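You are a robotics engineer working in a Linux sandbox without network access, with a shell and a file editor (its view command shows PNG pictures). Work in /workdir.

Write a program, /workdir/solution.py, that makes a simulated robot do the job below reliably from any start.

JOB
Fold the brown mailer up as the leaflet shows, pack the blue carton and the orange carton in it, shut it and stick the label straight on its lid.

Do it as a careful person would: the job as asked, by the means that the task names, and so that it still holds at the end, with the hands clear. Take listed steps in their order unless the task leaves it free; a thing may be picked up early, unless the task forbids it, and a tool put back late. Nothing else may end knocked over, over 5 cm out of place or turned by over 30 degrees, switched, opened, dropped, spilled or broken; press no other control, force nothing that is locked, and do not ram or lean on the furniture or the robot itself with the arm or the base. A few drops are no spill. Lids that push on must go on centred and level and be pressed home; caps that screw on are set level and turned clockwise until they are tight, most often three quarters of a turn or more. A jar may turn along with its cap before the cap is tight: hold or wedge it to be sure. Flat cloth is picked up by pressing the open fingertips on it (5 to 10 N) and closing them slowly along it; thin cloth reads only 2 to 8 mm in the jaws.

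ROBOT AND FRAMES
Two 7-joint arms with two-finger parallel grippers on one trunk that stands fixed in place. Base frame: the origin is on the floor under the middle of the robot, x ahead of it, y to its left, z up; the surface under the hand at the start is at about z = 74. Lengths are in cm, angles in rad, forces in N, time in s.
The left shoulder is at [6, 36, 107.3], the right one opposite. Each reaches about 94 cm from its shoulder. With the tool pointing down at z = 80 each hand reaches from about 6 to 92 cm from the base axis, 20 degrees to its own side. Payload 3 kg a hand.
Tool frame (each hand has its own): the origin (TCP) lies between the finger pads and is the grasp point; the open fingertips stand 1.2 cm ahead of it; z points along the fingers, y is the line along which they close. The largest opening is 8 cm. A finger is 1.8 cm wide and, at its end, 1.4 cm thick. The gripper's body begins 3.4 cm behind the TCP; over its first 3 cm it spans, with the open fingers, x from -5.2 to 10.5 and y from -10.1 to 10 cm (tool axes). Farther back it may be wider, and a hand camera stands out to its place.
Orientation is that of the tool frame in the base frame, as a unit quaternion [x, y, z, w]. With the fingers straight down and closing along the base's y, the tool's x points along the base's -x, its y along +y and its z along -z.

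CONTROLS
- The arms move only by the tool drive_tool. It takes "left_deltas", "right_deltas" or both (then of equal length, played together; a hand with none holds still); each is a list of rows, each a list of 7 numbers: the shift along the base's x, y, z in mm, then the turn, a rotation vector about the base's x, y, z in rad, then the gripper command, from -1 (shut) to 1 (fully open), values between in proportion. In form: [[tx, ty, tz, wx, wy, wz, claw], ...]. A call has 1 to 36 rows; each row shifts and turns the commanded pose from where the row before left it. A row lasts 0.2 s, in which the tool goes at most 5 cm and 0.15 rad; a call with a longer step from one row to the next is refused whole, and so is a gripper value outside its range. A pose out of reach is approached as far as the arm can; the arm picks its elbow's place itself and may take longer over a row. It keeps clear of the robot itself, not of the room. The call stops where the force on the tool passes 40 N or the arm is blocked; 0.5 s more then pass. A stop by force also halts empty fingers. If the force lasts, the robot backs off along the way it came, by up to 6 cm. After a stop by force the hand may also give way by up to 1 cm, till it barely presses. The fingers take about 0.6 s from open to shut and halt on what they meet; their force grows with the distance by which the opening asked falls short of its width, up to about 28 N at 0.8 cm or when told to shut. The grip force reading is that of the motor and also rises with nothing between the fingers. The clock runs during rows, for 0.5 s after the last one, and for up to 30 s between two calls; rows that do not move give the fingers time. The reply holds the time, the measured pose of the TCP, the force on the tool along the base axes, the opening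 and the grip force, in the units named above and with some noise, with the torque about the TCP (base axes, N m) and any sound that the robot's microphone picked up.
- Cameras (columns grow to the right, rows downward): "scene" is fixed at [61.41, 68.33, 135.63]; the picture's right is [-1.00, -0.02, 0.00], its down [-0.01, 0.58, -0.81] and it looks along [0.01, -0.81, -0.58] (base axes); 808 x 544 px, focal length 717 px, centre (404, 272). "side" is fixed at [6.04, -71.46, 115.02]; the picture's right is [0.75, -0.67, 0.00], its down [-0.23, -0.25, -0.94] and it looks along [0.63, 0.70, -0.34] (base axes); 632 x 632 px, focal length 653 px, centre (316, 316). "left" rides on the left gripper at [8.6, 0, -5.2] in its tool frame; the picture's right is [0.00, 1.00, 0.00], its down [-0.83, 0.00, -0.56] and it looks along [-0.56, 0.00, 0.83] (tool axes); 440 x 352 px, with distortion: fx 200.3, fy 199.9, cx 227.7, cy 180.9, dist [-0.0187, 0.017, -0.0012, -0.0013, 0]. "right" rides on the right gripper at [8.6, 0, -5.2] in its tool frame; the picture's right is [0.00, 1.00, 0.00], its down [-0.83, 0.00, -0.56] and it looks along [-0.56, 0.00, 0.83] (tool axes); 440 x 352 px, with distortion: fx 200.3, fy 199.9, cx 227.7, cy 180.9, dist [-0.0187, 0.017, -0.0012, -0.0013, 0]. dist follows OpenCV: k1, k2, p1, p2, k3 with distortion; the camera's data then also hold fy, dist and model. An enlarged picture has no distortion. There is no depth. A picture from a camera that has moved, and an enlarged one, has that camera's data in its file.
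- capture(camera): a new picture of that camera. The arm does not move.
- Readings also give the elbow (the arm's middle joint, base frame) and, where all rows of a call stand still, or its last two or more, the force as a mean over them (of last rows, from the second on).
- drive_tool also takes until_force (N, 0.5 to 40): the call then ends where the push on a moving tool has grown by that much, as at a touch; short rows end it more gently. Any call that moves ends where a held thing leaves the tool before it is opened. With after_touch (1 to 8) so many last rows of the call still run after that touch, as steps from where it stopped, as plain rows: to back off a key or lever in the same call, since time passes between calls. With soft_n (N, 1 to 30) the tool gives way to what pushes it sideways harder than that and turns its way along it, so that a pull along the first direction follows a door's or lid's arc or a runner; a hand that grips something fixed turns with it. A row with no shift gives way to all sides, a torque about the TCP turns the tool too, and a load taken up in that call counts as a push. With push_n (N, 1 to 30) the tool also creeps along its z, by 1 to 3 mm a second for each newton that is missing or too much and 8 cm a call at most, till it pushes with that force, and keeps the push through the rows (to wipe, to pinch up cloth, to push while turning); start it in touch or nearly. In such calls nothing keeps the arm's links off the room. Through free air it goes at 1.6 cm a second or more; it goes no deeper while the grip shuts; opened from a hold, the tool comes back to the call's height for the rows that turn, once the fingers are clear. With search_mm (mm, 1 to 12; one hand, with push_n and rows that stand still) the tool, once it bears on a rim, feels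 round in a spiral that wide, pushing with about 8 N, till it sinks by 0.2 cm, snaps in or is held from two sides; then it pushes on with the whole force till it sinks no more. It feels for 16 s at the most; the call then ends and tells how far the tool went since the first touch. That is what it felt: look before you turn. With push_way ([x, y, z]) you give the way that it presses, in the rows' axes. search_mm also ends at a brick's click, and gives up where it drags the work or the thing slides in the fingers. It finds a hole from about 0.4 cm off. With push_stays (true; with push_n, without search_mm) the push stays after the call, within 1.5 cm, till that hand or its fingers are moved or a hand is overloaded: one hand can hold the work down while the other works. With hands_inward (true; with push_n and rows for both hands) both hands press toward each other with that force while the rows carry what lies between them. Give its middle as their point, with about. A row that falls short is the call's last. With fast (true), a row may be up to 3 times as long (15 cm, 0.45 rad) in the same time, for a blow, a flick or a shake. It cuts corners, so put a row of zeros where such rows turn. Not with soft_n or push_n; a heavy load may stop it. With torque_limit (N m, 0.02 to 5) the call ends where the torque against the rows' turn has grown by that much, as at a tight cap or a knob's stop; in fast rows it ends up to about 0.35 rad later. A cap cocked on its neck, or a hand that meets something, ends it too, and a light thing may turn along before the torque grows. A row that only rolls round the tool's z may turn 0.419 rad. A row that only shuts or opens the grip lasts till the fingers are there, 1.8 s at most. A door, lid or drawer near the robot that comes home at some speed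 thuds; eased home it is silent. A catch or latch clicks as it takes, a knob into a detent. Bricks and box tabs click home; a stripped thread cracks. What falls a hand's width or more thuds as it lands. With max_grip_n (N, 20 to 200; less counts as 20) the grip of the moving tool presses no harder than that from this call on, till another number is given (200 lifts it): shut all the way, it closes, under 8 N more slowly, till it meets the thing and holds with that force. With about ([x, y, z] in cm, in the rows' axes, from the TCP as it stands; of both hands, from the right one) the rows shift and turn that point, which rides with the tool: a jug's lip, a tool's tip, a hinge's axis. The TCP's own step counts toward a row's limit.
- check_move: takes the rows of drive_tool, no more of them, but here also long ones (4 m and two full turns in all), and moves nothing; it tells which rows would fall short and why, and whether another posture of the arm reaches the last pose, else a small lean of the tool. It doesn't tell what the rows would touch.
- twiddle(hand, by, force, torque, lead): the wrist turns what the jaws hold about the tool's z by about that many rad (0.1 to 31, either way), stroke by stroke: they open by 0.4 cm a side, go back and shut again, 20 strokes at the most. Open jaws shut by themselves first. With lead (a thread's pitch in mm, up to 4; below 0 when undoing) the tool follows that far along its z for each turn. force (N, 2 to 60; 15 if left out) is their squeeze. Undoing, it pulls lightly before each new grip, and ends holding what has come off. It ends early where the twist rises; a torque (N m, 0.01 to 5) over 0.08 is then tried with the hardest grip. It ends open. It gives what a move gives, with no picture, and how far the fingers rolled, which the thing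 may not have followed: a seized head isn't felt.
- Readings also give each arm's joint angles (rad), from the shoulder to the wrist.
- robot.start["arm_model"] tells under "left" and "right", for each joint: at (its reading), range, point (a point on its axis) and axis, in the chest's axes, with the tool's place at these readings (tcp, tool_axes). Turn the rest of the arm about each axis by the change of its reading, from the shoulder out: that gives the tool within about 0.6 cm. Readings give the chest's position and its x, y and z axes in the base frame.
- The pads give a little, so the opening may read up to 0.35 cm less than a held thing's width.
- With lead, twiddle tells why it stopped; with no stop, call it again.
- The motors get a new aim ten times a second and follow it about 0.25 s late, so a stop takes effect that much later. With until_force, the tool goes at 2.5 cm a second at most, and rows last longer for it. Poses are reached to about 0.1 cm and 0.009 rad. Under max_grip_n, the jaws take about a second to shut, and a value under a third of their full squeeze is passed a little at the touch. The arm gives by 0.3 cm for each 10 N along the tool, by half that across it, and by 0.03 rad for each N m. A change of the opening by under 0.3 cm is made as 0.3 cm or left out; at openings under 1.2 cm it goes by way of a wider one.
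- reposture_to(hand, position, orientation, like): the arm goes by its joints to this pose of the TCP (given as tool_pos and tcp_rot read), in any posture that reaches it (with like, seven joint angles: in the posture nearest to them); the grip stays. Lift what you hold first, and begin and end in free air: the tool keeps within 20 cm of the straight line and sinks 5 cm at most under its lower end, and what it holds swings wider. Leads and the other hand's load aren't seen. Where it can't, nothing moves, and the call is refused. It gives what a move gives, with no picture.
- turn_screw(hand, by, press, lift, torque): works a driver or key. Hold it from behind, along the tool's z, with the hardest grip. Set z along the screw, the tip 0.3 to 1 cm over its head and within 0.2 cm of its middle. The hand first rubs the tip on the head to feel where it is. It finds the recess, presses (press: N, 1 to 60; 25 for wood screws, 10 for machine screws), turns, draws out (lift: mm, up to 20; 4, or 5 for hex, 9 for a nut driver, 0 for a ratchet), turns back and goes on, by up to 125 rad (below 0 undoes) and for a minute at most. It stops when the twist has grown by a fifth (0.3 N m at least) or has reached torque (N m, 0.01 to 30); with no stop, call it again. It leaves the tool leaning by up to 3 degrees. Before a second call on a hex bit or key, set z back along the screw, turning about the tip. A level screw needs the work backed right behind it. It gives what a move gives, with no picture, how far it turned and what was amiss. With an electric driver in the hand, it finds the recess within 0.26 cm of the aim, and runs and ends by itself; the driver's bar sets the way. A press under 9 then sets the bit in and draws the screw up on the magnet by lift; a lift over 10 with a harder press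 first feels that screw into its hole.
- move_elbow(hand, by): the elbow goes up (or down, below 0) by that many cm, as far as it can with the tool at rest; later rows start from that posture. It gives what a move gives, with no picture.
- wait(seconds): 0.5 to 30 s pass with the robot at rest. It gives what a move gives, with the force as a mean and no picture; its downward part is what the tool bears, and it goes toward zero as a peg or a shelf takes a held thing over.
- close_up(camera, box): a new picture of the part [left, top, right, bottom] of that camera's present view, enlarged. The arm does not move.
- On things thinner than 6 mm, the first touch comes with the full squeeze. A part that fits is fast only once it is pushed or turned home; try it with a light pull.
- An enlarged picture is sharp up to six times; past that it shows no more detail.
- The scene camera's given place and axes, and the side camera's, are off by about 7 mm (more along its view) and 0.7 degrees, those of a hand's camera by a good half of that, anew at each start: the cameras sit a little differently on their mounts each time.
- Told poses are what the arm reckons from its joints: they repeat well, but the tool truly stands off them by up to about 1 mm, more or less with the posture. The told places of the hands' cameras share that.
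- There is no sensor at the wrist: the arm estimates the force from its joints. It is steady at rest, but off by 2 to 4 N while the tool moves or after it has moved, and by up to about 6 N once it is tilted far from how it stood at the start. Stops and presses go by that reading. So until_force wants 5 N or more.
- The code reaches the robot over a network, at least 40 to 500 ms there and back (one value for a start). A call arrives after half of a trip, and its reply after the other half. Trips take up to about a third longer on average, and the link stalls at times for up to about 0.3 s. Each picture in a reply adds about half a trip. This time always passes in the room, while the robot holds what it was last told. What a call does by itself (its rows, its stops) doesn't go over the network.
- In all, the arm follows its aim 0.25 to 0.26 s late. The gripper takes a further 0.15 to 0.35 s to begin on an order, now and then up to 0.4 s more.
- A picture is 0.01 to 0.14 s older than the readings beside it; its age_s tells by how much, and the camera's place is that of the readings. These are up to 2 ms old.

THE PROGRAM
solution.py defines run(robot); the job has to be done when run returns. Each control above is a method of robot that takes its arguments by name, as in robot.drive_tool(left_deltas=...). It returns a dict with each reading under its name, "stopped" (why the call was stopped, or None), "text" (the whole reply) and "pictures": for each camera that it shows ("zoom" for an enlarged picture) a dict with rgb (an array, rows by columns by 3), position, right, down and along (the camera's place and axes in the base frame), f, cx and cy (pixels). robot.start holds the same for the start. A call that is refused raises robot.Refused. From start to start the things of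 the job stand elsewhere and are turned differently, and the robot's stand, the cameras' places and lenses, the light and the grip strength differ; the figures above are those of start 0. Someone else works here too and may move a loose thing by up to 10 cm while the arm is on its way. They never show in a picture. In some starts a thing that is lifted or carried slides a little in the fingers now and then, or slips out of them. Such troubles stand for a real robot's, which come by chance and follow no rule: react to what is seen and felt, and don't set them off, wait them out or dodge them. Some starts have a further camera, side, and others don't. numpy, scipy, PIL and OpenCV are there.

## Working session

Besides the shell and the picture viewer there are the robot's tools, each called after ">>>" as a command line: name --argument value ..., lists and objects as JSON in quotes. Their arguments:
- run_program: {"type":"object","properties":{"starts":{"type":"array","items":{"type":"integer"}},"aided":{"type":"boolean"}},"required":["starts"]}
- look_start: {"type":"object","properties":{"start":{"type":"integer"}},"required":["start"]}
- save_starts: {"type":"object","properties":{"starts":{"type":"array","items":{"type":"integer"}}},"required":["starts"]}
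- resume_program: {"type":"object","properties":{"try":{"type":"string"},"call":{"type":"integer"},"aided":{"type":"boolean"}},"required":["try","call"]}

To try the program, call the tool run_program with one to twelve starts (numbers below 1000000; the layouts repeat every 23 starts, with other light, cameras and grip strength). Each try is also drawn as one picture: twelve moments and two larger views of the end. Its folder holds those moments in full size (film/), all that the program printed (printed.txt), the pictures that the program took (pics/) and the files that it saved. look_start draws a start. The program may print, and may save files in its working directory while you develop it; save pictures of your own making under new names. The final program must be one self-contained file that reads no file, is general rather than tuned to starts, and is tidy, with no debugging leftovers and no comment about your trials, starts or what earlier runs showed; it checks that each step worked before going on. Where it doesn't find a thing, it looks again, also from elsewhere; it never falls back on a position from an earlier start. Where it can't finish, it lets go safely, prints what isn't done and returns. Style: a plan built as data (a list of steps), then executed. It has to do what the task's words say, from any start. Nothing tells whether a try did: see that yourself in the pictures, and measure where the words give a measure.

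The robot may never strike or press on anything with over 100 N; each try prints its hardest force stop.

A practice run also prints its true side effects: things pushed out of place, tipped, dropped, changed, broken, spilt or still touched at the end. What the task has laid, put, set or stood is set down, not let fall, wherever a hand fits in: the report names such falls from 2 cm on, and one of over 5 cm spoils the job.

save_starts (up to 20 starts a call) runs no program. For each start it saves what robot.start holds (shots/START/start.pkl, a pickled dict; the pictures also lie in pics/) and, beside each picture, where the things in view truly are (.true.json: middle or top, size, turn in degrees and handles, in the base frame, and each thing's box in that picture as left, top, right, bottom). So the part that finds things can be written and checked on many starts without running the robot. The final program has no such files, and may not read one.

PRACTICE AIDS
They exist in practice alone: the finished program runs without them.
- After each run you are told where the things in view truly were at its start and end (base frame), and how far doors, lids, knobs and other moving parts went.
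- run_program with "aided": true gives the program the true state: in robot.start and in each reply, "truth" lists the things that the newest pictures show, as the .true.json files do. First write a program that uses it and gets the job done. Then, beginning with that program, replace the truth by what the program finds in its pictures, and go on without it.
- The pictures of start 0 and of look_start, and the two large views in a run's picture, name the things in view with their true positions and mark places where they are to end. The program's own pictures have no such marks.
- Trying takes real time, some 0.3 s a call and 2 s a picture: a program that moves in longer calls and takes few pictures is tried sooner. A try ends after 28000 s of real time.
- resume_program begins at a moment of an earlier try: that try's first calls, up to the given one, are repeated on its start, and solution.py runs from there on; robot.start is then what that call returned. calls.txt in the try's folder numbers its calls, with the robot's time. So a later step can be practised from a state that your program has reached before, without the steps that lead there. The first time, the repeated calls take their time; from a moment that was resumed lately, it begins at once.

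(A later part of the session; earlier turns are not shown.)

```bash
cd /workdir; cat src/p6.py; cat src/p2.py
```

```text
# ---------------------------------------------------------------- hand poses for the folds
# All in the mailer's frame and for the right hand. A fold is 0 when flat and 90 when upright.

FLOOR_EDGE = 5.42
LID_HINGE = vec(0, 5.42, 5.43)
OUTER, INNER = -1, 1


def stance(yaw=0, out=0, back=0):
    """A downward hand, camera in front at yaw 0 and outside at 90, leaning out and back."""
    return about(Z, 90) * attitude(yaw, back, -out)


def fingertips(gap, fingers=(OUTER, INNER), thickness=1.35):
    """The corners of these fingers' end blocks, in the tool frame."""
    return np.array([(x, finger * (gap / 2 + y), z) for finger in fingers
                     for x in (-0.9, 0.9) for y in (0, thickness) for z in (-0.4, 1.2)])


def touching(point, normal, rot, gap=0, corners=None, soft=0.3):
    """The pose in which the foremost of these corners rest on a plane, near the point."""
    corners = rot.apply(fingertips(gap) if corners is None else corners)
    heights = corners @ normal
    weights = np.exp((heights.min() - heights) / soft)
    contact = weights @ corners / weights.sum()
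    return Pose(point - contact + normal * (contact @ normal - heights.min()), rot, gap)


def on_wall(end, fold, x, reach):
    """A point on the outside of the front (end -1) or back (end 1) wall, and its normal."""
    c, s = cos_sin(fold)
    normal = vec(0, end * s, -c)
    return vec(x, end * (FLOOR_EDGE + reach * c), CARD / 2 + reach * s) + normal * CARD / 2, normal


def on_lid(fold, x, reach, inward=0):
    c, s = cos_sin(fold)
    return LID_HINGE + vec(x, -reach * s - inward * c, reach * c - inward * s)


def on_card(x, y, rot):
    """Open fingertips on a panel that lies flat."""
    return touching(vec(x, y, CARD), Z, rot, 8)


HOME = Pose(vec(24, 0, 20), stance(90, out=20), 8)
SIDEWAYS = stance(-90, out=68)
ON_FLOOR = on_card(0, -0.8, stance(back=-8))
ON_FLAP = on_card(17, 0, stance(90, out=24))


def ramp(fold):
    """Closed fingers that raise the overhanging front wall from below."""
    lean = np.interp(fold, [40, 110], [25, 35])
    rot = stance(back=-lean)
    if fold < 90 - lean:
        depth = np.interp(fold, [0, 60], [2.2, 1.5])
        return Pose(on_wall(-1, fold, 3, 5.28)[0] - rot.apply([-0.9, 0, 1.2 - depth]), rot, 0)
    return touching(*on_wall(-1, fold, 3, np.interp(fold, [65, 110], [4.05, 4.2])), rot)


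def wall_grip(x, fold=88, out=0):
    """Fingers shut on the front wall."""
    c, s = cos_sin(fold)
    return Pose(vec(x, -FLOOR_EDGE - 4 * c, CARD / 2 + 4 * s),
                about(X, 90 - fold) * stance(90, out), 0)


SIDE_GRIP = wall_grip(6, out=24)


def behind_lid(fold):
    """Closed fingers that raise the back wall, first by the lid's wing, then close to the lid's hinge."""
    x, reach, swing, out, yaw = (np.interp(fold, [55, 90, 110, 125, 146], values) for values in (
        [10.4, 10, 8, 7, 6.5], [11.9, 11, 9, 7.6, 6.5], [0, 20, 30, 35, 40], [68, 65, 50, 42, 30], [-90, -50, -22, -5, 28]))
    return touching(*on_wall(1, fold, x, reach), about(Z, swing) * stance(yaw, out))


def over_back_wall(fold):
    """The same fingers across the lid's hinge, once the back wall leans far over."""
    return touching(*on_wall(1, fold, 5.5, np.interp(fold, [143, 160], [5.2, 4.4])), behind_lid(146).rot)


def on_ear(end, fold, wall):
    """A finger that sweeps the front (end -1) or back (end 1) ear inward, the hand winding past the lid's wing."""
    wall = np.interp(fold, [0, 25, 75, 105, 150], [wall, 90, 88, wall + 2, wall])
    (cw, sw), (c, s) = cos_sin(wall), cos_sin(fold)
    up, inward = vec(0, end * cw, sw), vec(0, -end * sw, cw)
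    along, normal = c * X + s * inward, s * X - c * inward
    if end < 0:
        rot, gap, corners = stance(0, 17, -3), 0, fingertips(0)
        reach, height = 3.6, np.interp(fold, [30, 105, 150], [1.7, 2.6, 2.2])
    else:
        yaw, out, ahead, reach, height = (np.interp(fold, [-30, 0, 25, 55, 100, 145], values) for values in (
            [78, 68, 50, 33, 20, 13], [31, 29, 24, 15, 10, 10], [6, 11, 19, 18, 16, 18],
            [4, 4, 3.8, 3.6, 3.6, 3.6], [2.6, 2.6, 2.4, 2.2, 2.2, 2.2]))
        rot, gap, corners = stance(yaw, out, -ahead), 8, fingertips(8, [OUTER])
    point = vec(8.55, end * FLOOR_EDGE, CARD / 2) + (height + 0.7) * up + reach * along
    pose = touching(point + normal * CARD / 2, normal, rot, gap, corners, 0.6)
    return pose.level(height - CARD / 2 - rot.apply(corners)[:, 2].min())


def on_flap(turn, reach, y):
    """A point on the outside of the inner wall, once that has turned so far, and its normal."""
    def heading(angle):
        c, s = cos_sin(angle)
        return vec(c, 0, s)

    outer, normal = min(turn, 90), heading(turn - 90)
    crease = vec(8.87, y, CARD / 2) + 5.2 * heading(outer) + 0.76 * heading((outer + turn) / 2)
    return crease + reach * heading(turn) + normal * CARD / 2, normal


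def flap_hook(turn):
    """The outer finger under the side flap, raising it and bending it over the ears."""
    rot = stance(out=np.interp(turn, [0, 65, 110, 180], [42, 22, 18, 20]))
    gap = np.interp(turn, [30, 90], [4.5, 2.2])
    reach = np.interp(turn, [0, 90, 130, 180], [3.7, 3.8, 3.6, 3.1])
    return touching(*on_flap(turn, reach, -0.6), rot, gap, fingertips(gap, [OUTER], 0.7))


def flap_roll(turn):
    """The inner finger rolls the inner wall down while the outer one backs the outer wall."""
    rot, gap = stance(out=np.interp(turn, [80, 120, 190, 250], [22, 14, 12, 0])), 3.0
    contact = on_flap(turn, np.interp(turn, [220, 260], [3.7, 3.05]), -0.4)
    for _ in range(6):
        pose = touching(*contact, rot, gap, fingertips(gap, [INNER]), 0.4)
        pad = (pose.at + rot.apply(fingertips(gap, [OUTER], 0.7)))[:, 0].min()
        gap = max(gap + np.interp(turn, [185, 220], [9.8, 9.1]) - pad, 4.6 if turn < 190 else 1.1)
    return pose


def astride_side(x, out, gap):
    """Fingers on both faces of a doubled side wall."""
    return Pose(vec(x, -0.4, 3.1), stance(out=out), gap)


def lid_nudge(way, lean):
    """Closed fingers that push the upright lid forward (way 1) or backward (-1) by its wing."""
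    return touching(on_lid(way * lean, 9.7, 7.8, -way * CARD / 2),
                    on_lid(way * lean, 0, 0, -way) - LID_HINGE, stance(90, out=26))


def on_wing(fold):
    """The front finger of a sideways hand, sweeping the wing forward."""
    lid = np.interp(fold, [-5, 10, 70, 100, 130], [-5, 5, 2, -6, -10])
    c, s = cos_sin(fold)
    normal = s * X - c * (on_lid(lid, 0, 0, 1) - LID_HINGE)
    point = on_lid(lid, 7.75 + 3.2 * c, 6.6, 3.2 * s) + normal * CARD / 2
    return touching(point, normal, SIDEWAYS, 7, fingertips(7, [OUTER]), 0.5)


def wing_squeeze(gap):
    """Both fingers squeeze the folded wing against the lid."""
    return Pose(vec(6.1, on_lid(-6, 0, 6.6, (gap - CARD) / 2)[1], on_wing(140).at[2]), SIDEWAYS, gap)


def on_tuck(lid, fold, reach):
    """A point on the outside of the tuck flap, and its normal."""
    c, s = cos_sin(lid + fold)
    normal = vec(0, c, s)
    return on_lid(lid, 0, 10.45) + reach * vec(0, -s, c) + normal * CARD / 2, normal


def tuck_grip(lid, fold):
    """Fingers shut on the tuck flap, their tips near its crease."""
    point, normal = on_tuck(lid, fold, 1.7)
    return Pose(point - normal * CARD / 2 - X, stance(90, back=-lid - fold), 0)


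def on_tuck_edge(lid, fold):
    """The palm on the tuck flap's free edge."""
    rot = stance(90, back=-np.interp(fold, [20, 90], [0, 10]))
    return Pose(on_tuck(lid, fold, 4.7)[0] + vec(-1, 0.6, 0) + 3.55 * rot.apply(Z), rot, 8)


def steer(lid, fold, lean=None):
    """The front fingertip on the tuck flap, the back one on the lid or, with lean, above it."""
    tip = on_tuck(lid, fold, 2.7)[0]
    span = on_lid(lid, 0, 5, -CARD / 2) - tip
    lean = math.degrees(math.atan2(-span[2], span[1])) if lean is None else lean
    gap, (c, s) = np.linalg.norm(span), cos_sin(lean)
    return Pose(tip + vec(-1, gap / 2 * c + 1.2 * s, 1.2 * c - gap / 2 * s), stance(90, back=lean), gap)


def lid_push(lid):
    """The back fingertip alone pushes the lid down."""
    return Pose(on_lid(lid, -1, 5, -CARD / 2) + vec(0, -4, 1.2), stance(90), 8)


BACKSTOP = touching(vec(5.3, 5.57, 4.1), Y, about(Z, 22) * SIDEWAYS, soft=0.1)


def label_pinch(slope, shut=False):
    """In the label's frame: the heel of the lower pad raises its overhanging end to this slope."""
    (c, s), rot = cos_sin(slope), about(X, 33) * stance(-90)
    reach, gap = np.interp(slope, [20, 58], [2, 2.35]), np.interp(slope, [10, 42, 58], [4.5, 1.8, 1.3])
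    heel, gap = vec(0, FEEDER_EDGE - reach * c, reach * s), 0 if shut else gap
    return Pose(heel + about(X, 33).apply([0, gap / 2, -0.65]), rot, gap)


def label_laying(share, x, hang=6.7, lean=38):
    """The label's free end touches the shut lid at share 0; at 1 it lies on it."""
    c, s = cos_sin(lean)
    top, clearance = LID_HINGE[2] + CARD / 2, 1.2 * c + 1.35 * s + 0.15
    end = LABEL[1] / 2 - 0.2
    first = vec(x, end - hang * s, top + hang * c)
    last = vec(x, end - hang + clearance / c * (1 - s), top + clearance)
    return Pose(first + (last - first) * share, about(X, lean) * stance(90), 0)


def dab(x, y, rot=stance(90)):
    """Closed fingers that rest on the shut lid."""
    return touching(vec(x, y, LID_HINGE[2] + CARD / 2), Z, rot)
# ---------------------------------------------------------------- shapes of the things

CARD = 0.3
CARTON = (4.6, 6.8, 2.2)
LABEL = (5.0, 7.5)
FEEDER_HEIGHT = 7.5
FEEDER_EDGE = -1.35  # where the feeder begins under the label

Panel = namedtuple("Panel", "parent hinge axis corners")


def prism(outline, low, high):
    return np.array([(x, y, z) for z in (low, high) for x, y in outline], float)


def rectangle(left, right, front, back):
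    return [(left, front), (right, front), (right, back), (left, back)]


def cut_blank():
    """The mailer's convex panels as they lie flat, each hinged to an earlier one."""
    panels = {}

    def add(name, parent, hinge, axis, outline):
        panels[name] = Panel(parent, vec(*hinge, CARD / 2), vec(*axis, 0), prism(outline, 0, CARD))

    add("floor", None, (0, 0), (1, 0), rectangle(-8.87, 8.87, -5.42, 5.42))
    add("front", "floor", (0, -5.42), (-1, 0), rectangle(-8.55, 8.55, -10.7, -5.42))
    add("back", "floor", (0, 5.42), (1, 0), rectangle(-8.55, 8.55, 5.42, 10.7))
    add("lid", "back", (0, 10.7), (1, 0), rectangle(-7.75, 7.75, 10.7, 21.15))
    tuck = [(7.25, 21.15), (7.25, 23.6), (7.07, 24.5), (6.58, 25.23), (5.85, 25.72), (4.95, 25.9)]
    add("tuck", "lid", (0, 21.15), (1, 0), [(s * x, y) for s in (1, -1) for x, y in tuck])
    ear = [(8.55, 5.7), (13.15, 5.7), (13.55, 6.1), (13.55, 8.9), (11, 10.4), (8.55, 10.5)]
    wing = [(7.75, 20.65), (12.1, 19.05), (12.1, 15.5), (11.1, 13.6), (9.35, 11.6), (7.75, 10.8)]
    inner = [(14.83, -5.2), (20.1, -4.85), (20.1, 4.85), (14.83, 5.2)]
    for side, s in SIGN.items():
        for name, parent, hinge, outline in (
                ("front ear", "front", 8.55, [(x, -y) for x, y in ear]),
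                ("back ear", "back", 8.55, ear),
                ("outer", "floor", 8.87, rectangle(8.87, 14.07, -5.55, 5.55)),
                ("top", f"{side} outer", 14.07, rectangle(14.07, 14.83, -5.2, 5.2)),
                ("inner", f"{side} top", 14.83, inner),
                ("wing", "lid", 7.75, wing)):
            add(f"{side} {name}", parent, (s * hinge, 0), (0, -s), [(s * x, y) for x, y in outline])
    return panels


PANELS = cut_blank()


def mailer_solids(state):
    """The corners of every panel in the base frame; the state holds the folds by name."""
    frame = Frame(state["x"], state["y"], state["z"], state["yaw"])
    placed = {None: (frame.turn.as_matrix(), frame.origin)}
    solids = []
    for name, panel in PANELS.items():
        turn, origin = placed[panel.parent]
        fold = cv2.Rodrigues(panel.axis * math.radians(state.get(name, 0)))[0]
        turn, origin = turn @ fold, origin + turn @ (panel.hinge - fold @ panel.hinge)
        placed[name] = turn, origin
        solids.append(panel.corners @ turn.T + origin)
    return solids


def block(width, length, height):
    """The solids function of a plain block that stands on its frame's origin."""
    corners = prism(rectangle(-width / 2, width / 2, -length / 2, length / 2), 0, height)
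    return lambda state: [Frame(**state).point(corners)]
```

```bash
cd /workdir; ls runs/092_start401 runs/092_start401/film; ls runs/092_start401/pics | tail -40; cat runs/092_start401/printed.txt; tail -90 runs/092_start401/calls.txt | cut -c1-170
```

```text
runs/092_start401:
calls.txt
film
film.png
pics
printed.txt
solution.py

runs/092_start401/film:
00_0s.png
01_19s.png
02_57s.png
03_82s.png
04_126s.png
05_159s.png
06_233s.png
07_294s.png
08_408s.png
09_513s.png
10_683s.png
11_728s.png
323_left.json
323_left.png
324_right.json
324_right.png
327_left.json
327_left.png
338_left.json
338_left.png
339_right.json
339_right.png
341_left.json
341_left.png
350_left.json
350_left.png
351_right.json
351_right.png
353_left.json
353_left.png
358_left.json
358_left.png
359_right.json
359_right.png
362_left.json
362_left.png
373_left.json
373_left.png
374_right.json
374_right.png
377_left.json
377_left.png
384_left.json
384_left.png
385_right.json
385_right.png
387_left.json
387_left.png
395_left.json
395_left.png
396_right.json
396_right.png
Could not slide the mailer to the table's edge this time: stopped in row 15 (right hand): the force on the tool passed its limit at 40 N (the readings are from after the stop); the commanded pose is now the measured one.
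Could not shut the lid this time: stopped in row 7 (left hand): the force on the tool passed its limit at 42 N (the readings are from after the stop); the commanded pose is now the measured one.
Stopped: every try has failed. Not done: shut the lid; lay the label on the lid; press the label on.
258 528.7 s drive_tool
259 529.8 s drive_tool
260 531.6 s drive_tool
261 532.9 s drive_tool
262 533.9 s drive_tool
263 535.5 s drive_tool
264 539.7 s drive_tool
265 539.7 s capture
266 539.8 s capture
267 547.4 s drive_tool
268 547.5 s capture
269 549.8 s drive_tool
270 551.3 s drive_tool
271 553.0 s drive_tool
272 555.8 s drive_tool
273 558.9 s drive_tool
274 560.7 s drive_tool
275 562.0 s drive_tool
276 563.6 s drive_tool
277 565.0 s drive_tool
278 571.3 s drive_tool
279 571.4 s capture
280 571.5 s capture
281 578.9 s drive_tool
282 578.9 s capture
283 581.2 s drive_tool
284 582.6 s drive_tool
285 584.4 s drive_tool
286 587.1 s drive_tool
287 590.3 s drive_tool
288 592.0 s drive_tool
289 593.4 s drive_tool
290 594.9 s drive_tool
291 596.3 s drive_tool
292 602.6 s drive_tool
293 602.7 s capture
294 602.8 s capture
295 606.8 s drive_tool
296 606.8 s capture
297 608.5 s drive_tool
298 610.6 s drive_tool
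299 617.0 s drive_tool
300 618.5 s drive_tool
301 620.6 s drive_tool
302 621.8 s drive_tool
303 624.5 s drive_tool
304 624.6 s capture
305 624.7 s capture
306 628.7 s drive_tool
307 628.7 s capture
308 630.2 s drive_tool
309 635.5 s drive_tool
310 637.5 s drive_tool
311 640.0 s drive_tool
312 640.1 s capture
313 640.2 s capture
314 648.6 s drive_tool
315 648.6 s capture
316 652.9 s drive_tool
317 655.7 s drive_tool
318 657.5 s drive_tool
319 660.6 s drive_tool
320 662.4 s drive_tool
321 664.4 s drive_tool
322 666.1 s drive_tool
323 667.5 s drive_tool
324 669.0 s drive_tool
325 675.2 s drive_tool
326 675.2 s capture
327 675.3 s capture
328 683.0 s drive_tool
329 683.0 s capture
330 685.7 s drive_tool
331 687.5 s drive_tool
332 689.2 s drive_tool
333 691.6 s drive_tool
334 695.1 s drive_tool
335 701.5 s drive_tool
336 701.5 s capture
337 701.6 s capture
338 709.3 s drive_tool
339 709.3 s capture
340 712.0 s drive_tool
341 714.0 s drive_tool
342 715.8 s drive_tool
343 718.2 s drive_tool
344 721.9 s drive_tool
345 728.2 s drive_tool
346 728.3 s capture
347 728.4 s capture
```

View /workdir/runs/092_start401/film.png

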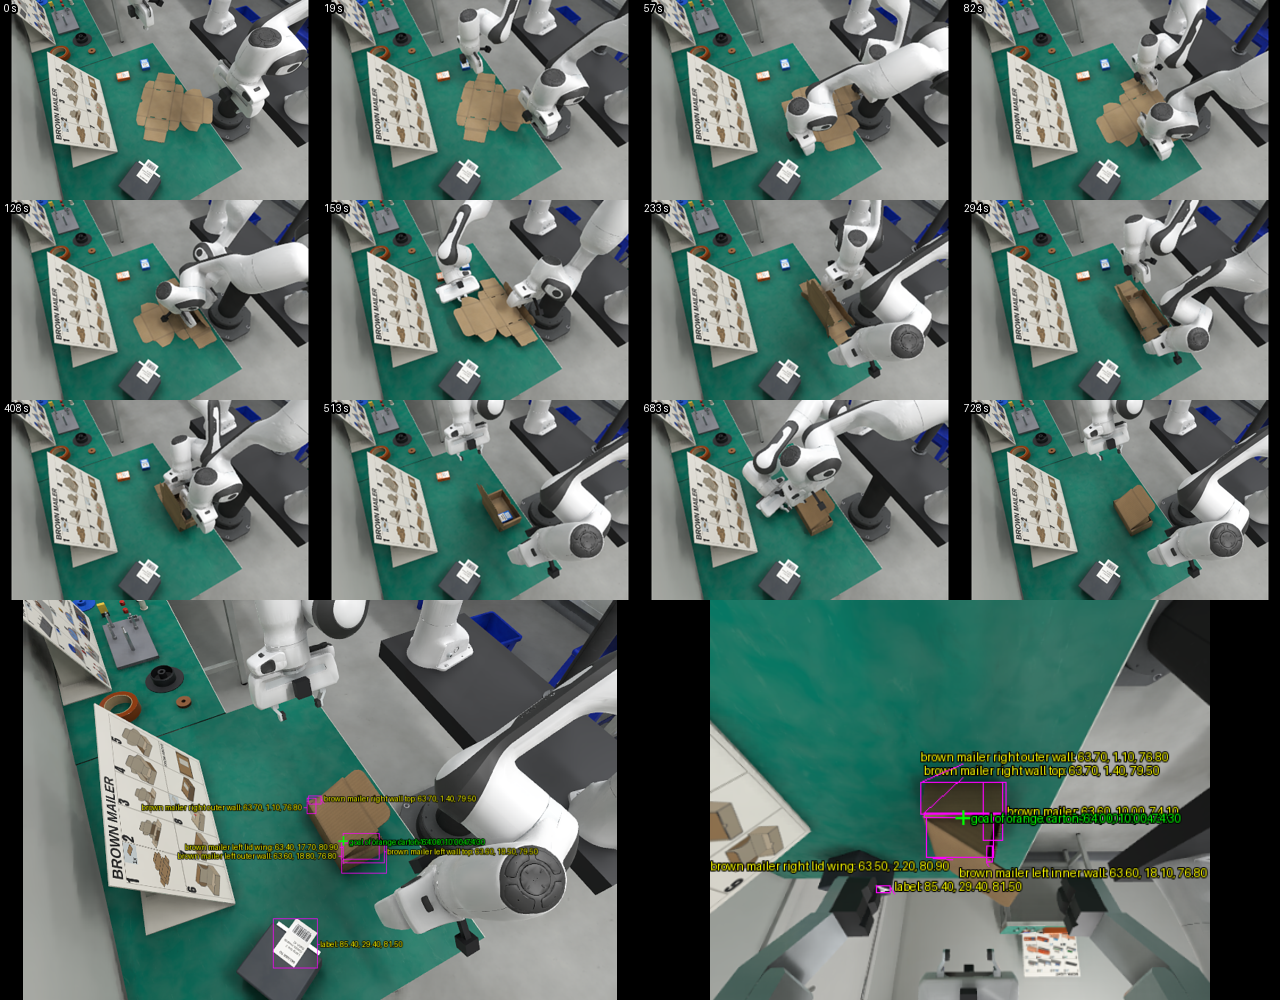

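```bash
cd /workdir; cat runs/092_start404/printed.txt; tail -80 runs/092_start404/calls.txt | cut -c1-170 | paste - - - -; ls runs/092_start401/pics | grep png | tail -32 | paste - - - -; ls runs/092_start404/pics | grep png | tail -32 | paste - - - -; cat ds.py
```

```text
Could not shut the lid this time: stopped in row 3 (left hand): the force on the tool passed its limit at 49 N (the readings are from after the stop); the commanded pose is now the measured one.
Stopped: every try has failed. Not done: shut the lid; lay the label on the lid; press the label on.
293 616.8 s capture	294 624.2 s drive_tool	295 624.4 s capture	296 626.3 s drive_tool
297 627.8 s drive_tool	298 629.6 s drive_tool	299 632.4 s drive_tool	300 635.8 s drive_tool
301 637.7 s drive_tool	302 639.1 s drive_tool	303 640.7 s drive_tool	304 642.2 s drive_tool
305 648.7 s drive_tool	306 648.9 s capture	307 649.1 s capture	308 653.3 s drive_tool
309 653.4 s capture	310 655.3 s drive_tool	311 656.8 s drive_tool	312 657.6 s drive_tool
313 659.2 s drive_tool	314 660.9 s drive_tool	315 662.5 s drive_tool	316 665.1 s drive_tool
317 665.2 s capture	318 665.4 s capture	319 669.5 s drive_tool	320 669.6 s capture
321 671.3 s drive_tool	322 673.1 s drive_tool	323 679.6 s drive_tool	324 681.0 s drive_tool
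325 683.2 s drive_tool	326 684.5 s drive_tool	327 687.4 s drive_tool	328 687.5 s capture
329 687.7 s capture	330 691.8 s drive_tool	331 692.0 s capture	332 693.5 s drive_tool
333 698.7 s drive_tool	334 700.8 s drive_tool	335 703.4 s drive_tool	336 703.5 s capture
337 703.7 s capture	338 711.4 s drive_tool	339 711.5 s capture	340 715.6 s drive_tool
341 718.6 s drive_tool	342 720.5 s drive_tool	343 723.0 s drive_tool	344 724.9 s drive_tool
345 726.0 s drive_tool	346 728.6 s drive_tool	347 730.0 s drive_tool	348 731.6 s drive_tool
349 738.1 s drive_tool	350 738.2 s capture	351 738.5 s capture	352 747.1 s drive_tool
353 747.2 s capture	354 750.2 s drive_tool	355 752.3 s drive_tool	356 754.2 s drive_tool
357 757.3 s drive_tool	358 761.0 s drive_tool	359 767.4 s drive_tool	360 767.6 s capture
361 767.8 s capture	362 775.6 s drive_tool	363 775.8 s capture	364 779.5 s drive_tool
365 780.9 s drive_tool	366 782.8 s drive_tool	367 786.0 s drive_tool	368 789.6 s drive_tool
369 796.2 s drive_tool	370 797.4 s reposture_to	371 797.5 s capture	372 797.7 s capture
242_left.png	272_left.png	273_right.png	275_right.png
281_left.png	291_left.png	292_right.png	294_right.png
300_left.png	308_left.png	309_right.png	312_right.png
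323_left.png	324_right.png	327_left.png	338_left.png
339_right.png	341_left.png	350_left.png	351_right.png
353_left.png	358_left.png	359_right.png	362_left.png
373_left.png	374_right.png	377_left.png	384_left.png
385_right.png	387_left.png	395_left.png	396_right.png
286_right.png	293_left.png	302_left.png	303_right.png
305_right.png	312_left.png	321_left.png	322_right.png
324_right.png	336_left.png	337_right.png	339_left.png
351_left.png	352_right.png	354_right.png	363_left.png
364_right.png	366_left.png	374_left.png	375_right.png
377_left.png	383_left.png	384_right.png	386_left.png
398_left.png	399_right.png	401_left.png	408_left.png
409_right.png	411_left.png	420_left.png	421_right.png
"""dataset helpers"""
import sys,pickle,glob,zlib,time
for f in sorted(glob.glob('src/p*.py')): exec(compile(open(f).read(),f,'exec'))
np.set_printoptions(precision=2,suppress=True,linewidth=220)
LONG = {'front': 'front wall', 'back': 'back wall', 'lid': 'lid', 'tuck': 'tuck flap'}
SHORT = {'front': 'fw', 'back': 'bw', 'lid': 'l', 'tuck': 'tf'}
for _s in HANDS:
    for _k, _v, _a in (('front ear',) * 2 + ('fe',), ('back ear',) * 2 + ('be',), ('outer', 'outer wall', 'o'), ('top', 'wall top', 't'), ('inner', 'inner wall', 'i'), ('wing', 'lid wing', 'w')):
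        LONG[f'{_s} {_k}'] = f'{_s} {_v}'; SHORT[f'{_s} {_k}'] = _s[0].upper() + _a
def load(f): return pickle.loads(zlib.decompress(open(f,'rb').read()))
def thing(d,name,z=74):
    t=d['truth'][name]; return dict(x=t['centre'][0],y=t['centre'][1],z=z,yaw=t['yaw'])
def true_box(d): return {**thing(d,'brown mailer'),**{k:d['truth'][v]['now'] for k,v in LONG.items() if v in d['truth']}}
def views_of(d,cams=None): return [View(c,p,d['mounts'].get(c,np.zeros(6))) for c,p,n in d['pics'] if cams is None or c in cams]
def overlay(v,solids=None,scale=1,col=(255,0,255),im=None):
    if im is None: im=cv2.resize((v.rgb.clip(0,1)*255).astype(np.uint8),None,fx=scale,fy=scale,interpolation=cv2.INTER_CUBIC)
    for c in solids or []:
        h=cv2.convexHull(np.round(((v.project(c)+.5)*scale-.5)*16).astype(np.int32)); cv2.polylines(im,[h],True,col,1,cv2.LINE_AA,4)
    return im
def sheet(ims,cols,name='v/a.png'):
    H=max(i.shape[0] for i in ims); W=max(i.shape[1] for i in ims)
    ims=[cv2.copyMakeBorder(i,0,H-i.shape[0],0,W-i.shape[1],0) for i in ims]; ims+=[ims[0]*0]*(-len(ims)%cols)
    cv2.imwrite(name,np.vstack([np.hstack(ims[i:i+cols]) for i in range(0,len(ims),cols)])[...,::-1])
```

```bash
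cd /workdir; cat > t80.py <<'E'
import sys,cv2,numpy as np
run=sys.argv[1]; names=sys.argv[2:]
ims=[]
for n in names:
    im=cv2.imread(f'runs/{run}/pics/{n}.png'); h,w=im.shape[:2]
    im=im[h//2-120:h//2+130, w//2-120:w//2+130]
    im=cv2.resize(im,None,fx=1.6,fy=1.6,interpolation=cv2.INTER_CUBIC); im=np.clip(im.astype(float)*1.3,0,255).astype(np.uint8)
    cv2.putText(im,n,(4,14),0,.5,(0,255,255),1); ims.append(im)
ims+=[ims[0]*0]*(-len(ims)%4)
cv2.imwrite('v/a.png',np.vstack([np.hstack(ims[i:i+4]) for i in range(0,len(ims),4)]))
E
python3 t80.py 092_start401 350_left 351_right 358_left 359_right 362_left 373_left 374_right 377_left 384_left 385_right 395_left 396_right
```

```text
(no output)
```

View /workdir/v/a.png

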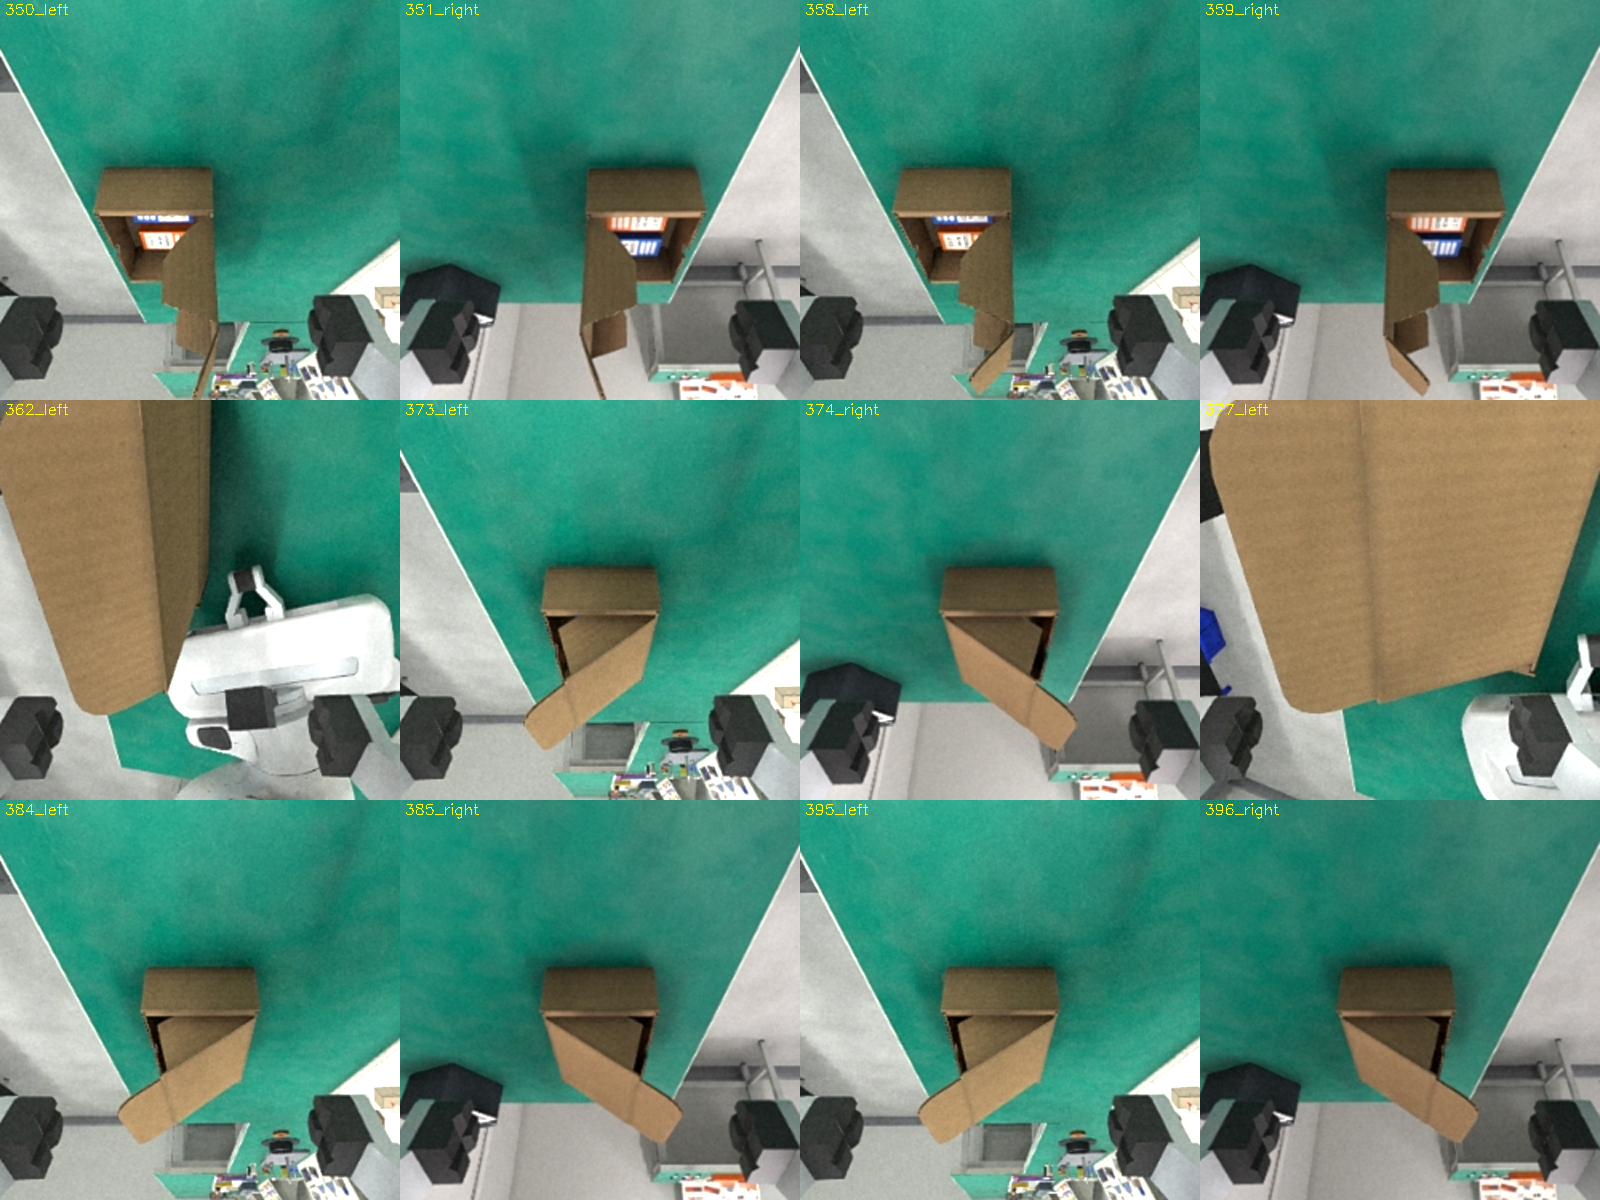

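```bash
cd /workdir; cat sl.py; cat dev.py | head -120; python3 t80.py 092_start404 363_left 364_right 374_left 375_right 377_left 383_left 384_right 386_left 398_left 399_right 408_left 409_right; ls runs | grep -E '^08[2-9]|^09[01]' | tr '\n' ' '
```

```text
"""sl.py RUNDIR first last : log of steps first..last, lines with changes only"""
import re,sys
on=False
for l in open(f'runs/{sys.argv[1]}/log.txt'):
    if l.startswith('=='):
        m=re.match(r'== (\d+)',l); on = m and int(sys.argv[2])<=int(m[1])<=int(sys.argv[3])
    l=re.sub(r'STOP stopped in row (\d+) \((\w)\w+ hand\): the force on the tool changed.*',r'touch',l.rstrip())
    l=re.sub(r'stopped in row (\d+) \((\w)\w+ hand\): the force on the tool passed.*',r'40N row\1 \2',l)
    l=re.sub(r'<\w+:\d+','',l); l=re.sub(r' \d+s ',' ',l,count=1)
    if on and (not l[0].isdigit() or '=' in l or 'STOP' in l or 'HEARD' in l or len(sys.argv)>4): print(l.replace('w8.0','').replace('w0.0','')[:170])

# ======================================================== development hooks (never in the final file)
import pickle, base64, zlib, sys, time, traceback
np.set_printoptions(precision=2, suppress=True, linewidth=220)
TRACE = open('trace.pk', 'wb')
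LOG = open('log.txt', 'w', buffering=1)
def log(*a): print(*a, file=LOG)
LONG = {'front': 'front wall', 'back': 'back wall', 'lid': 'lid', 'tuck': 'tuck flap'}
SHORT = {'front': 'fw', 'back': 'bw', 'lid': 'l', 'tuck': 'tf'}
for _s in HANDS:
    for _k, _v, _a in (('front ear',) * 2 + ('fe',), ('back ear',) * 2 + ('be',), ('outer', 'outer wall', 'o'), ('top', 'wall top', 't'), ('inner', 'inner wall', 'i'), ('wing', 'lid wing', 'w')):
        LONG[f'{_s} {_k}'] = f'{_s} {_v}'; SHORT[f'{_s} {_k}'] = _s[0].upper() + _a
class Spy:
    def __init__(s, robot):
        s.r, s.start, s.Refused, s.n, s.truth, s.said, s.pics = robot, robot.start, robot.Refused, 0, {}, {}, []
        s.note(robot.start)
    def note(s, r):
        s.t = r.get('t', getattr(s, 't', 0))
        for t in r.get('truth') or []: s.truth[t['name'].replace('brown mailer ', '')] = dict(t, t=s.t)
    def folds(s): return {k: s.truth[v]['now'] for k, v in LONG.items() if v in s.truth}
    def state(s, name, z=74):
        t = s.truth[name]; return dict(x=t['centre'][0], y=t['centre'][1], z=z, yaw=t['yaw'])
    def __getattr__(s, name):
        f = getattr(s.r, name)
        def g(**kw):
            s.n += 1; fr = sys._getframe(1); where = []
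            while fr:
                if isinstance(fr.f_locals.get('self'), Job) and fr.f_code.co_name not in ('move', 'capture', '<listcomp>', '<dictcomp>'): where.append(f'{fr.f_code.co_name}:{fr.f_lineno}')
                fr = fr.f_back
            try: r = f(**kw)
            except s.Refused as e: log(s.n, 'REFUSED', where[:2], e); raise
            s.note(r); txt = ''
            pickle.dump(dict(n=s.n, where=where, kw=kw, r={k: v for k, v in r.items() if k not in ('pictures', 'truth', 'text')}), TRACE); TRACE.flush()
            if name in ('capture', 'close_up'): s.pics.append((kw['camera'], next(iter(r['pictures'].values())), s.n))
            else:
                for h in HANDS:
                    if h + '_deltas' in kw or kw.get('hand') == h or np.linalg.norm(r[h + '_ft_force']) > 8:
                        txt += f" {h[0].upper()}{np.round(r[h + '_ft_force']).astype(int).tolist()}w{r[h + '_grip_width']:.1f}".replace(', ', ',')
            now = {SHORT[k]: round(v) for k, v in s.folds().items()}
            for k, a in (('brown mailer', 'M'), ('blue carton', 'B'), ('orange carton', 'O'), ('label', 'Lb')):
                if k in s.truth:
                    m = s.truth[k]; now[a] = f"({m['centre'][0]},{m['centre'][1]},{m['centre'][2] - 74:.1f},{m['yaw']:.0f}" + (f",t{m['tilt']}" if m.get('tilt') else '') + ')'
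            ch = ' '.join(f'{k}={v}' for k, v in now.items() if s.said.get(k, 0) != v); s.said = now
            short = [l for l in r['text'].split('\n') if 'out of reach' in l]
            if txt or ch or name not in ('capture', 'close_up'):
                log(f"{s.n} {s.t:.0f}s {'<'.join(where[:2])}{txt} {ch}", *([f"STOP {r['stopped']}"] if r['stopped'] else []), *short, *([f"HEARD {r['heard']}"] if r.get('heard') else []))
            if r['stopped'] and ('its limit' in r['stopped'] or 'blocked' in r['stopped']) and CFG.get('stoppics', 1):
                for c in ('scene', 'side'):
                    with suppress(s.Refused): s.r.capture(camera=c); s.n += 1
            return r
        return g
def err(s, t, per=360): return vec(s['x'] - t['x'], s['y'] - t['y'], wrap(s['yaw'] - t['yaw'], per))
def save(name, **d): open(name, 'wb').write(zlib.compress(pickle.dumps(d), 1))

class Dev(Job):
    def dump(s, tag, **more):
        r = s.robot; save(f'{tag}_{r.n:03d}.pk', pics=r.pics, truth=r.truth, mounts=s.mounts, step=getattr(s, 'title', ''), reading={k: v for k, v in s.arms.reading.items() if k != 'pictures'}, **more); r.pics = []
    def capture(s, camera):
        t0 = s.robot.t; view = Job.capture(s, camera)
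        if sys._getframe(1).f_code.co_name in ('pick_inside', 'find_again', 'see_label'): s.dump('cap', expected=dict(s.box), cartons=s.cartons, label=s.label, t0=t0, where=sys._getframe(1).f_code.co_name)
        return view
    def survey(s):
        try: Job.survey(s)
        finally: s.dump('survey')
        r = s.robot
        if 'brown mailer' in r.truth:
            log('SURVEY box', err(s.box, r.state('brown mailer')), *[err(s.cartons[c], r.state(c + ' carton'), 180) for c in s.cartons if c + ' carton' in r.truth], 'label', err(s.label, r.state('label')) if 'label' in r.truth else None)
        log('  site', s.places['edge'], 'bench', s.places['bench']['x'])
    def confirm(s, *hands):
        r = s.robot; r.pics = []; expected = dict(s.box); t0 = r.t
        try: Job.confirm(s, *hands)
        finally:
            s.dump('conf', expected=expected, found=dict(s.box), t0=t0)
        if r.truth.get('brown mailer', {}).get('t', -1) >= t0:
            e = err(s.box, r.state('brown mailer'))
            if np.abs(e / [.3, .3, 1.5]).max() > 1: log('CONFIRM err', e)
            if CFG.get('truth', 0) and np.abs(e[:2]).max() > 1: raise Trouble('the mailer has moved')
    def look(s):
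        r = s.robot; expected = dict(s.box); r.pics = []; t0 = r.t
        try: Job.look(s)
        finally:
            if CFG.get('scene', 1): s.capture('scene')
            s.dump('look', expected=expected, found=dict(s.box), t0=t0)
        if 'brown mailer' in r.truth:
            folds = {k: v for k, v in r.folds().items() if r.truth[LONG[k]]['t'] >= t0}; true = {**r.state('brown mailer'), **folds}
            def show(k): d = s.box.get(k, 0) - true[k]; return f"{SHORT[k]}={true[k]:.0f}" + (f"({d:+.0f})" if abs(d) > 4 and not CFG.get('truth', 0) else '')
            log('LOOK', f'{r.t:.0f}s err', err(s.box, true), ' '.join(show(k) for k in folds if abs(true[k] - s.shown.get(k, 0)) > 2.5 or abs(s.box.get(k, 0) - true[k]) > 6)); s.shown = {**s.shown, **folds}
            if CFG.get('truth', 0): s.box.update(true)
        else: log('LOOK', f'{r.t:.0f}s', ' '.join(f'{SHORT.get(k, k)}={v:.{int(k in "xy")}f}' for k, v in s.box.items() if k not in s.locked and k != 'z' and (k in 'xy' or abs(v - s.shown.get(k, 0)) > 2.5))); s.shown = dict(s.box)
    shown = {}
    if CFG.get('truth', 0):
        def is_packed(s, c): return np.abs(Frame(**s.box).local_point(vec(*s.robot.truth[c + ' carton']['centre'])) - [0, 0, 1.4]).clip(0).dot([1 / 9, 1 / 5, 1]) < 1.3
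        def label_is_on(s): return 'label' in s.robot.truth and np.linalg.norm(Frame(**s.box).local_point(vec(*s.robot.truth['label']['centre'])) - [3, 0, 5.6]) < 2
def run(robot):
    spy = Spy(robot)
    if 'left_tool_pos' not in spy.start: spy.start = {**robot.wait(seconds=.5), 'pictures': {}}
    job = Dev(spy); plan = make_plan(job); first = 0
    if 'state' in CFG:
        st = pickle.loads(zlib.decompress(base64.b64decode(CFG['state']))); first = st['step']; spy.n = st['n'] + 1; spy.truth = {**st['truth'], **spy.truth}
        spy.said = {}; job.__dict__.update(st['job']); job.clicks_before = dict.fromkeys(getattr(job, 'clicked', job.clicks_before), -1)
        if 'site' in st['job']: job.places = dict(edge=job.site, bench=job.bench, packing=job.bench, closing=job.closing); job.clicks_before = {h: -1 for h in job.clicked}; job.packed = set(list(CARTON_SLOTS)[:max(first - 12, 0)])
        job.title = 'resume'; job.look()
        if 'after' in CFG: exec(CFG['after'], globals(), dict(job=job))
    for number, step in list(enumerate(plan))[first:CFG.get('upto', 99)]:
        job.title = step.title; log(f'== {number} {step.title} (call {spy.n})')
        save(f'state_{number:02d}.pk', step=number, n=spy.n, truth=spy.truth, job={k: v for k, v in job.__dict__.items() if k not in ('robot', 'arms', 'views', 'swivels')}, aim={h: tuple(p) for h, p in job.arms.aim.items()})
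        try: carry_out(job, step._replace(tries=min(step.tries, CFG.get('tries', 99)) if step.tries <= 3 else step.tries))
        except Trouble as trouble:
            log('GAVE UP', step.title, trouble); print('GAVE UP', step.title, trouble); return
        except Exception: log(traceback.format_exc()); print('CRASH'); return
    save(f'state_{number + 1:02d}.pk', step=number + 1, n=spy.n, truth=spy.truth, job={k: v for k, v in job.__dict__.items() if k not in ('robot', 'arms', 'views', 'swivels')}, aim={h: tuple(p) for h, p in job.arms.aim.items()})
    log('END', spy.t); print('END')
_print = print
def print(*a, **k):
    if 'file' not in k: _print('PRINT', *a, file=LOG)
    if 'file' in k or not str(a[0]).startswith('Could'): _print(*a, **k)
082_start219 082_start220 082_start221 082_start222 082_start223 082_start224 082_start225 082_start226 082_start227 082_start228 082_start229 082_start230 083_start248 083_start249 083_start251 083_start253 084_start271 084_start272 084_start274 084_start276 085_start277 085_start278 085_start279 085_start280 085_start281 085_start282 085_start283 085_start284 085_start285 085_start286 085_start287 085_start297 086_start297 087_start280 087_start281 087_start284 087_start297 088_start288 088_start289 088_start290 088_start291 088_start292 088_start293 088_start294 088_start295 088_start296 088_start298 088_start299 088_start304 089_start280 089_start285 089_start289 089_start290 089_start291 089_start292 089_start293 089_start294 090_start285 090_start289 090_start291 090_start292 090_start293 091_start296 
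```

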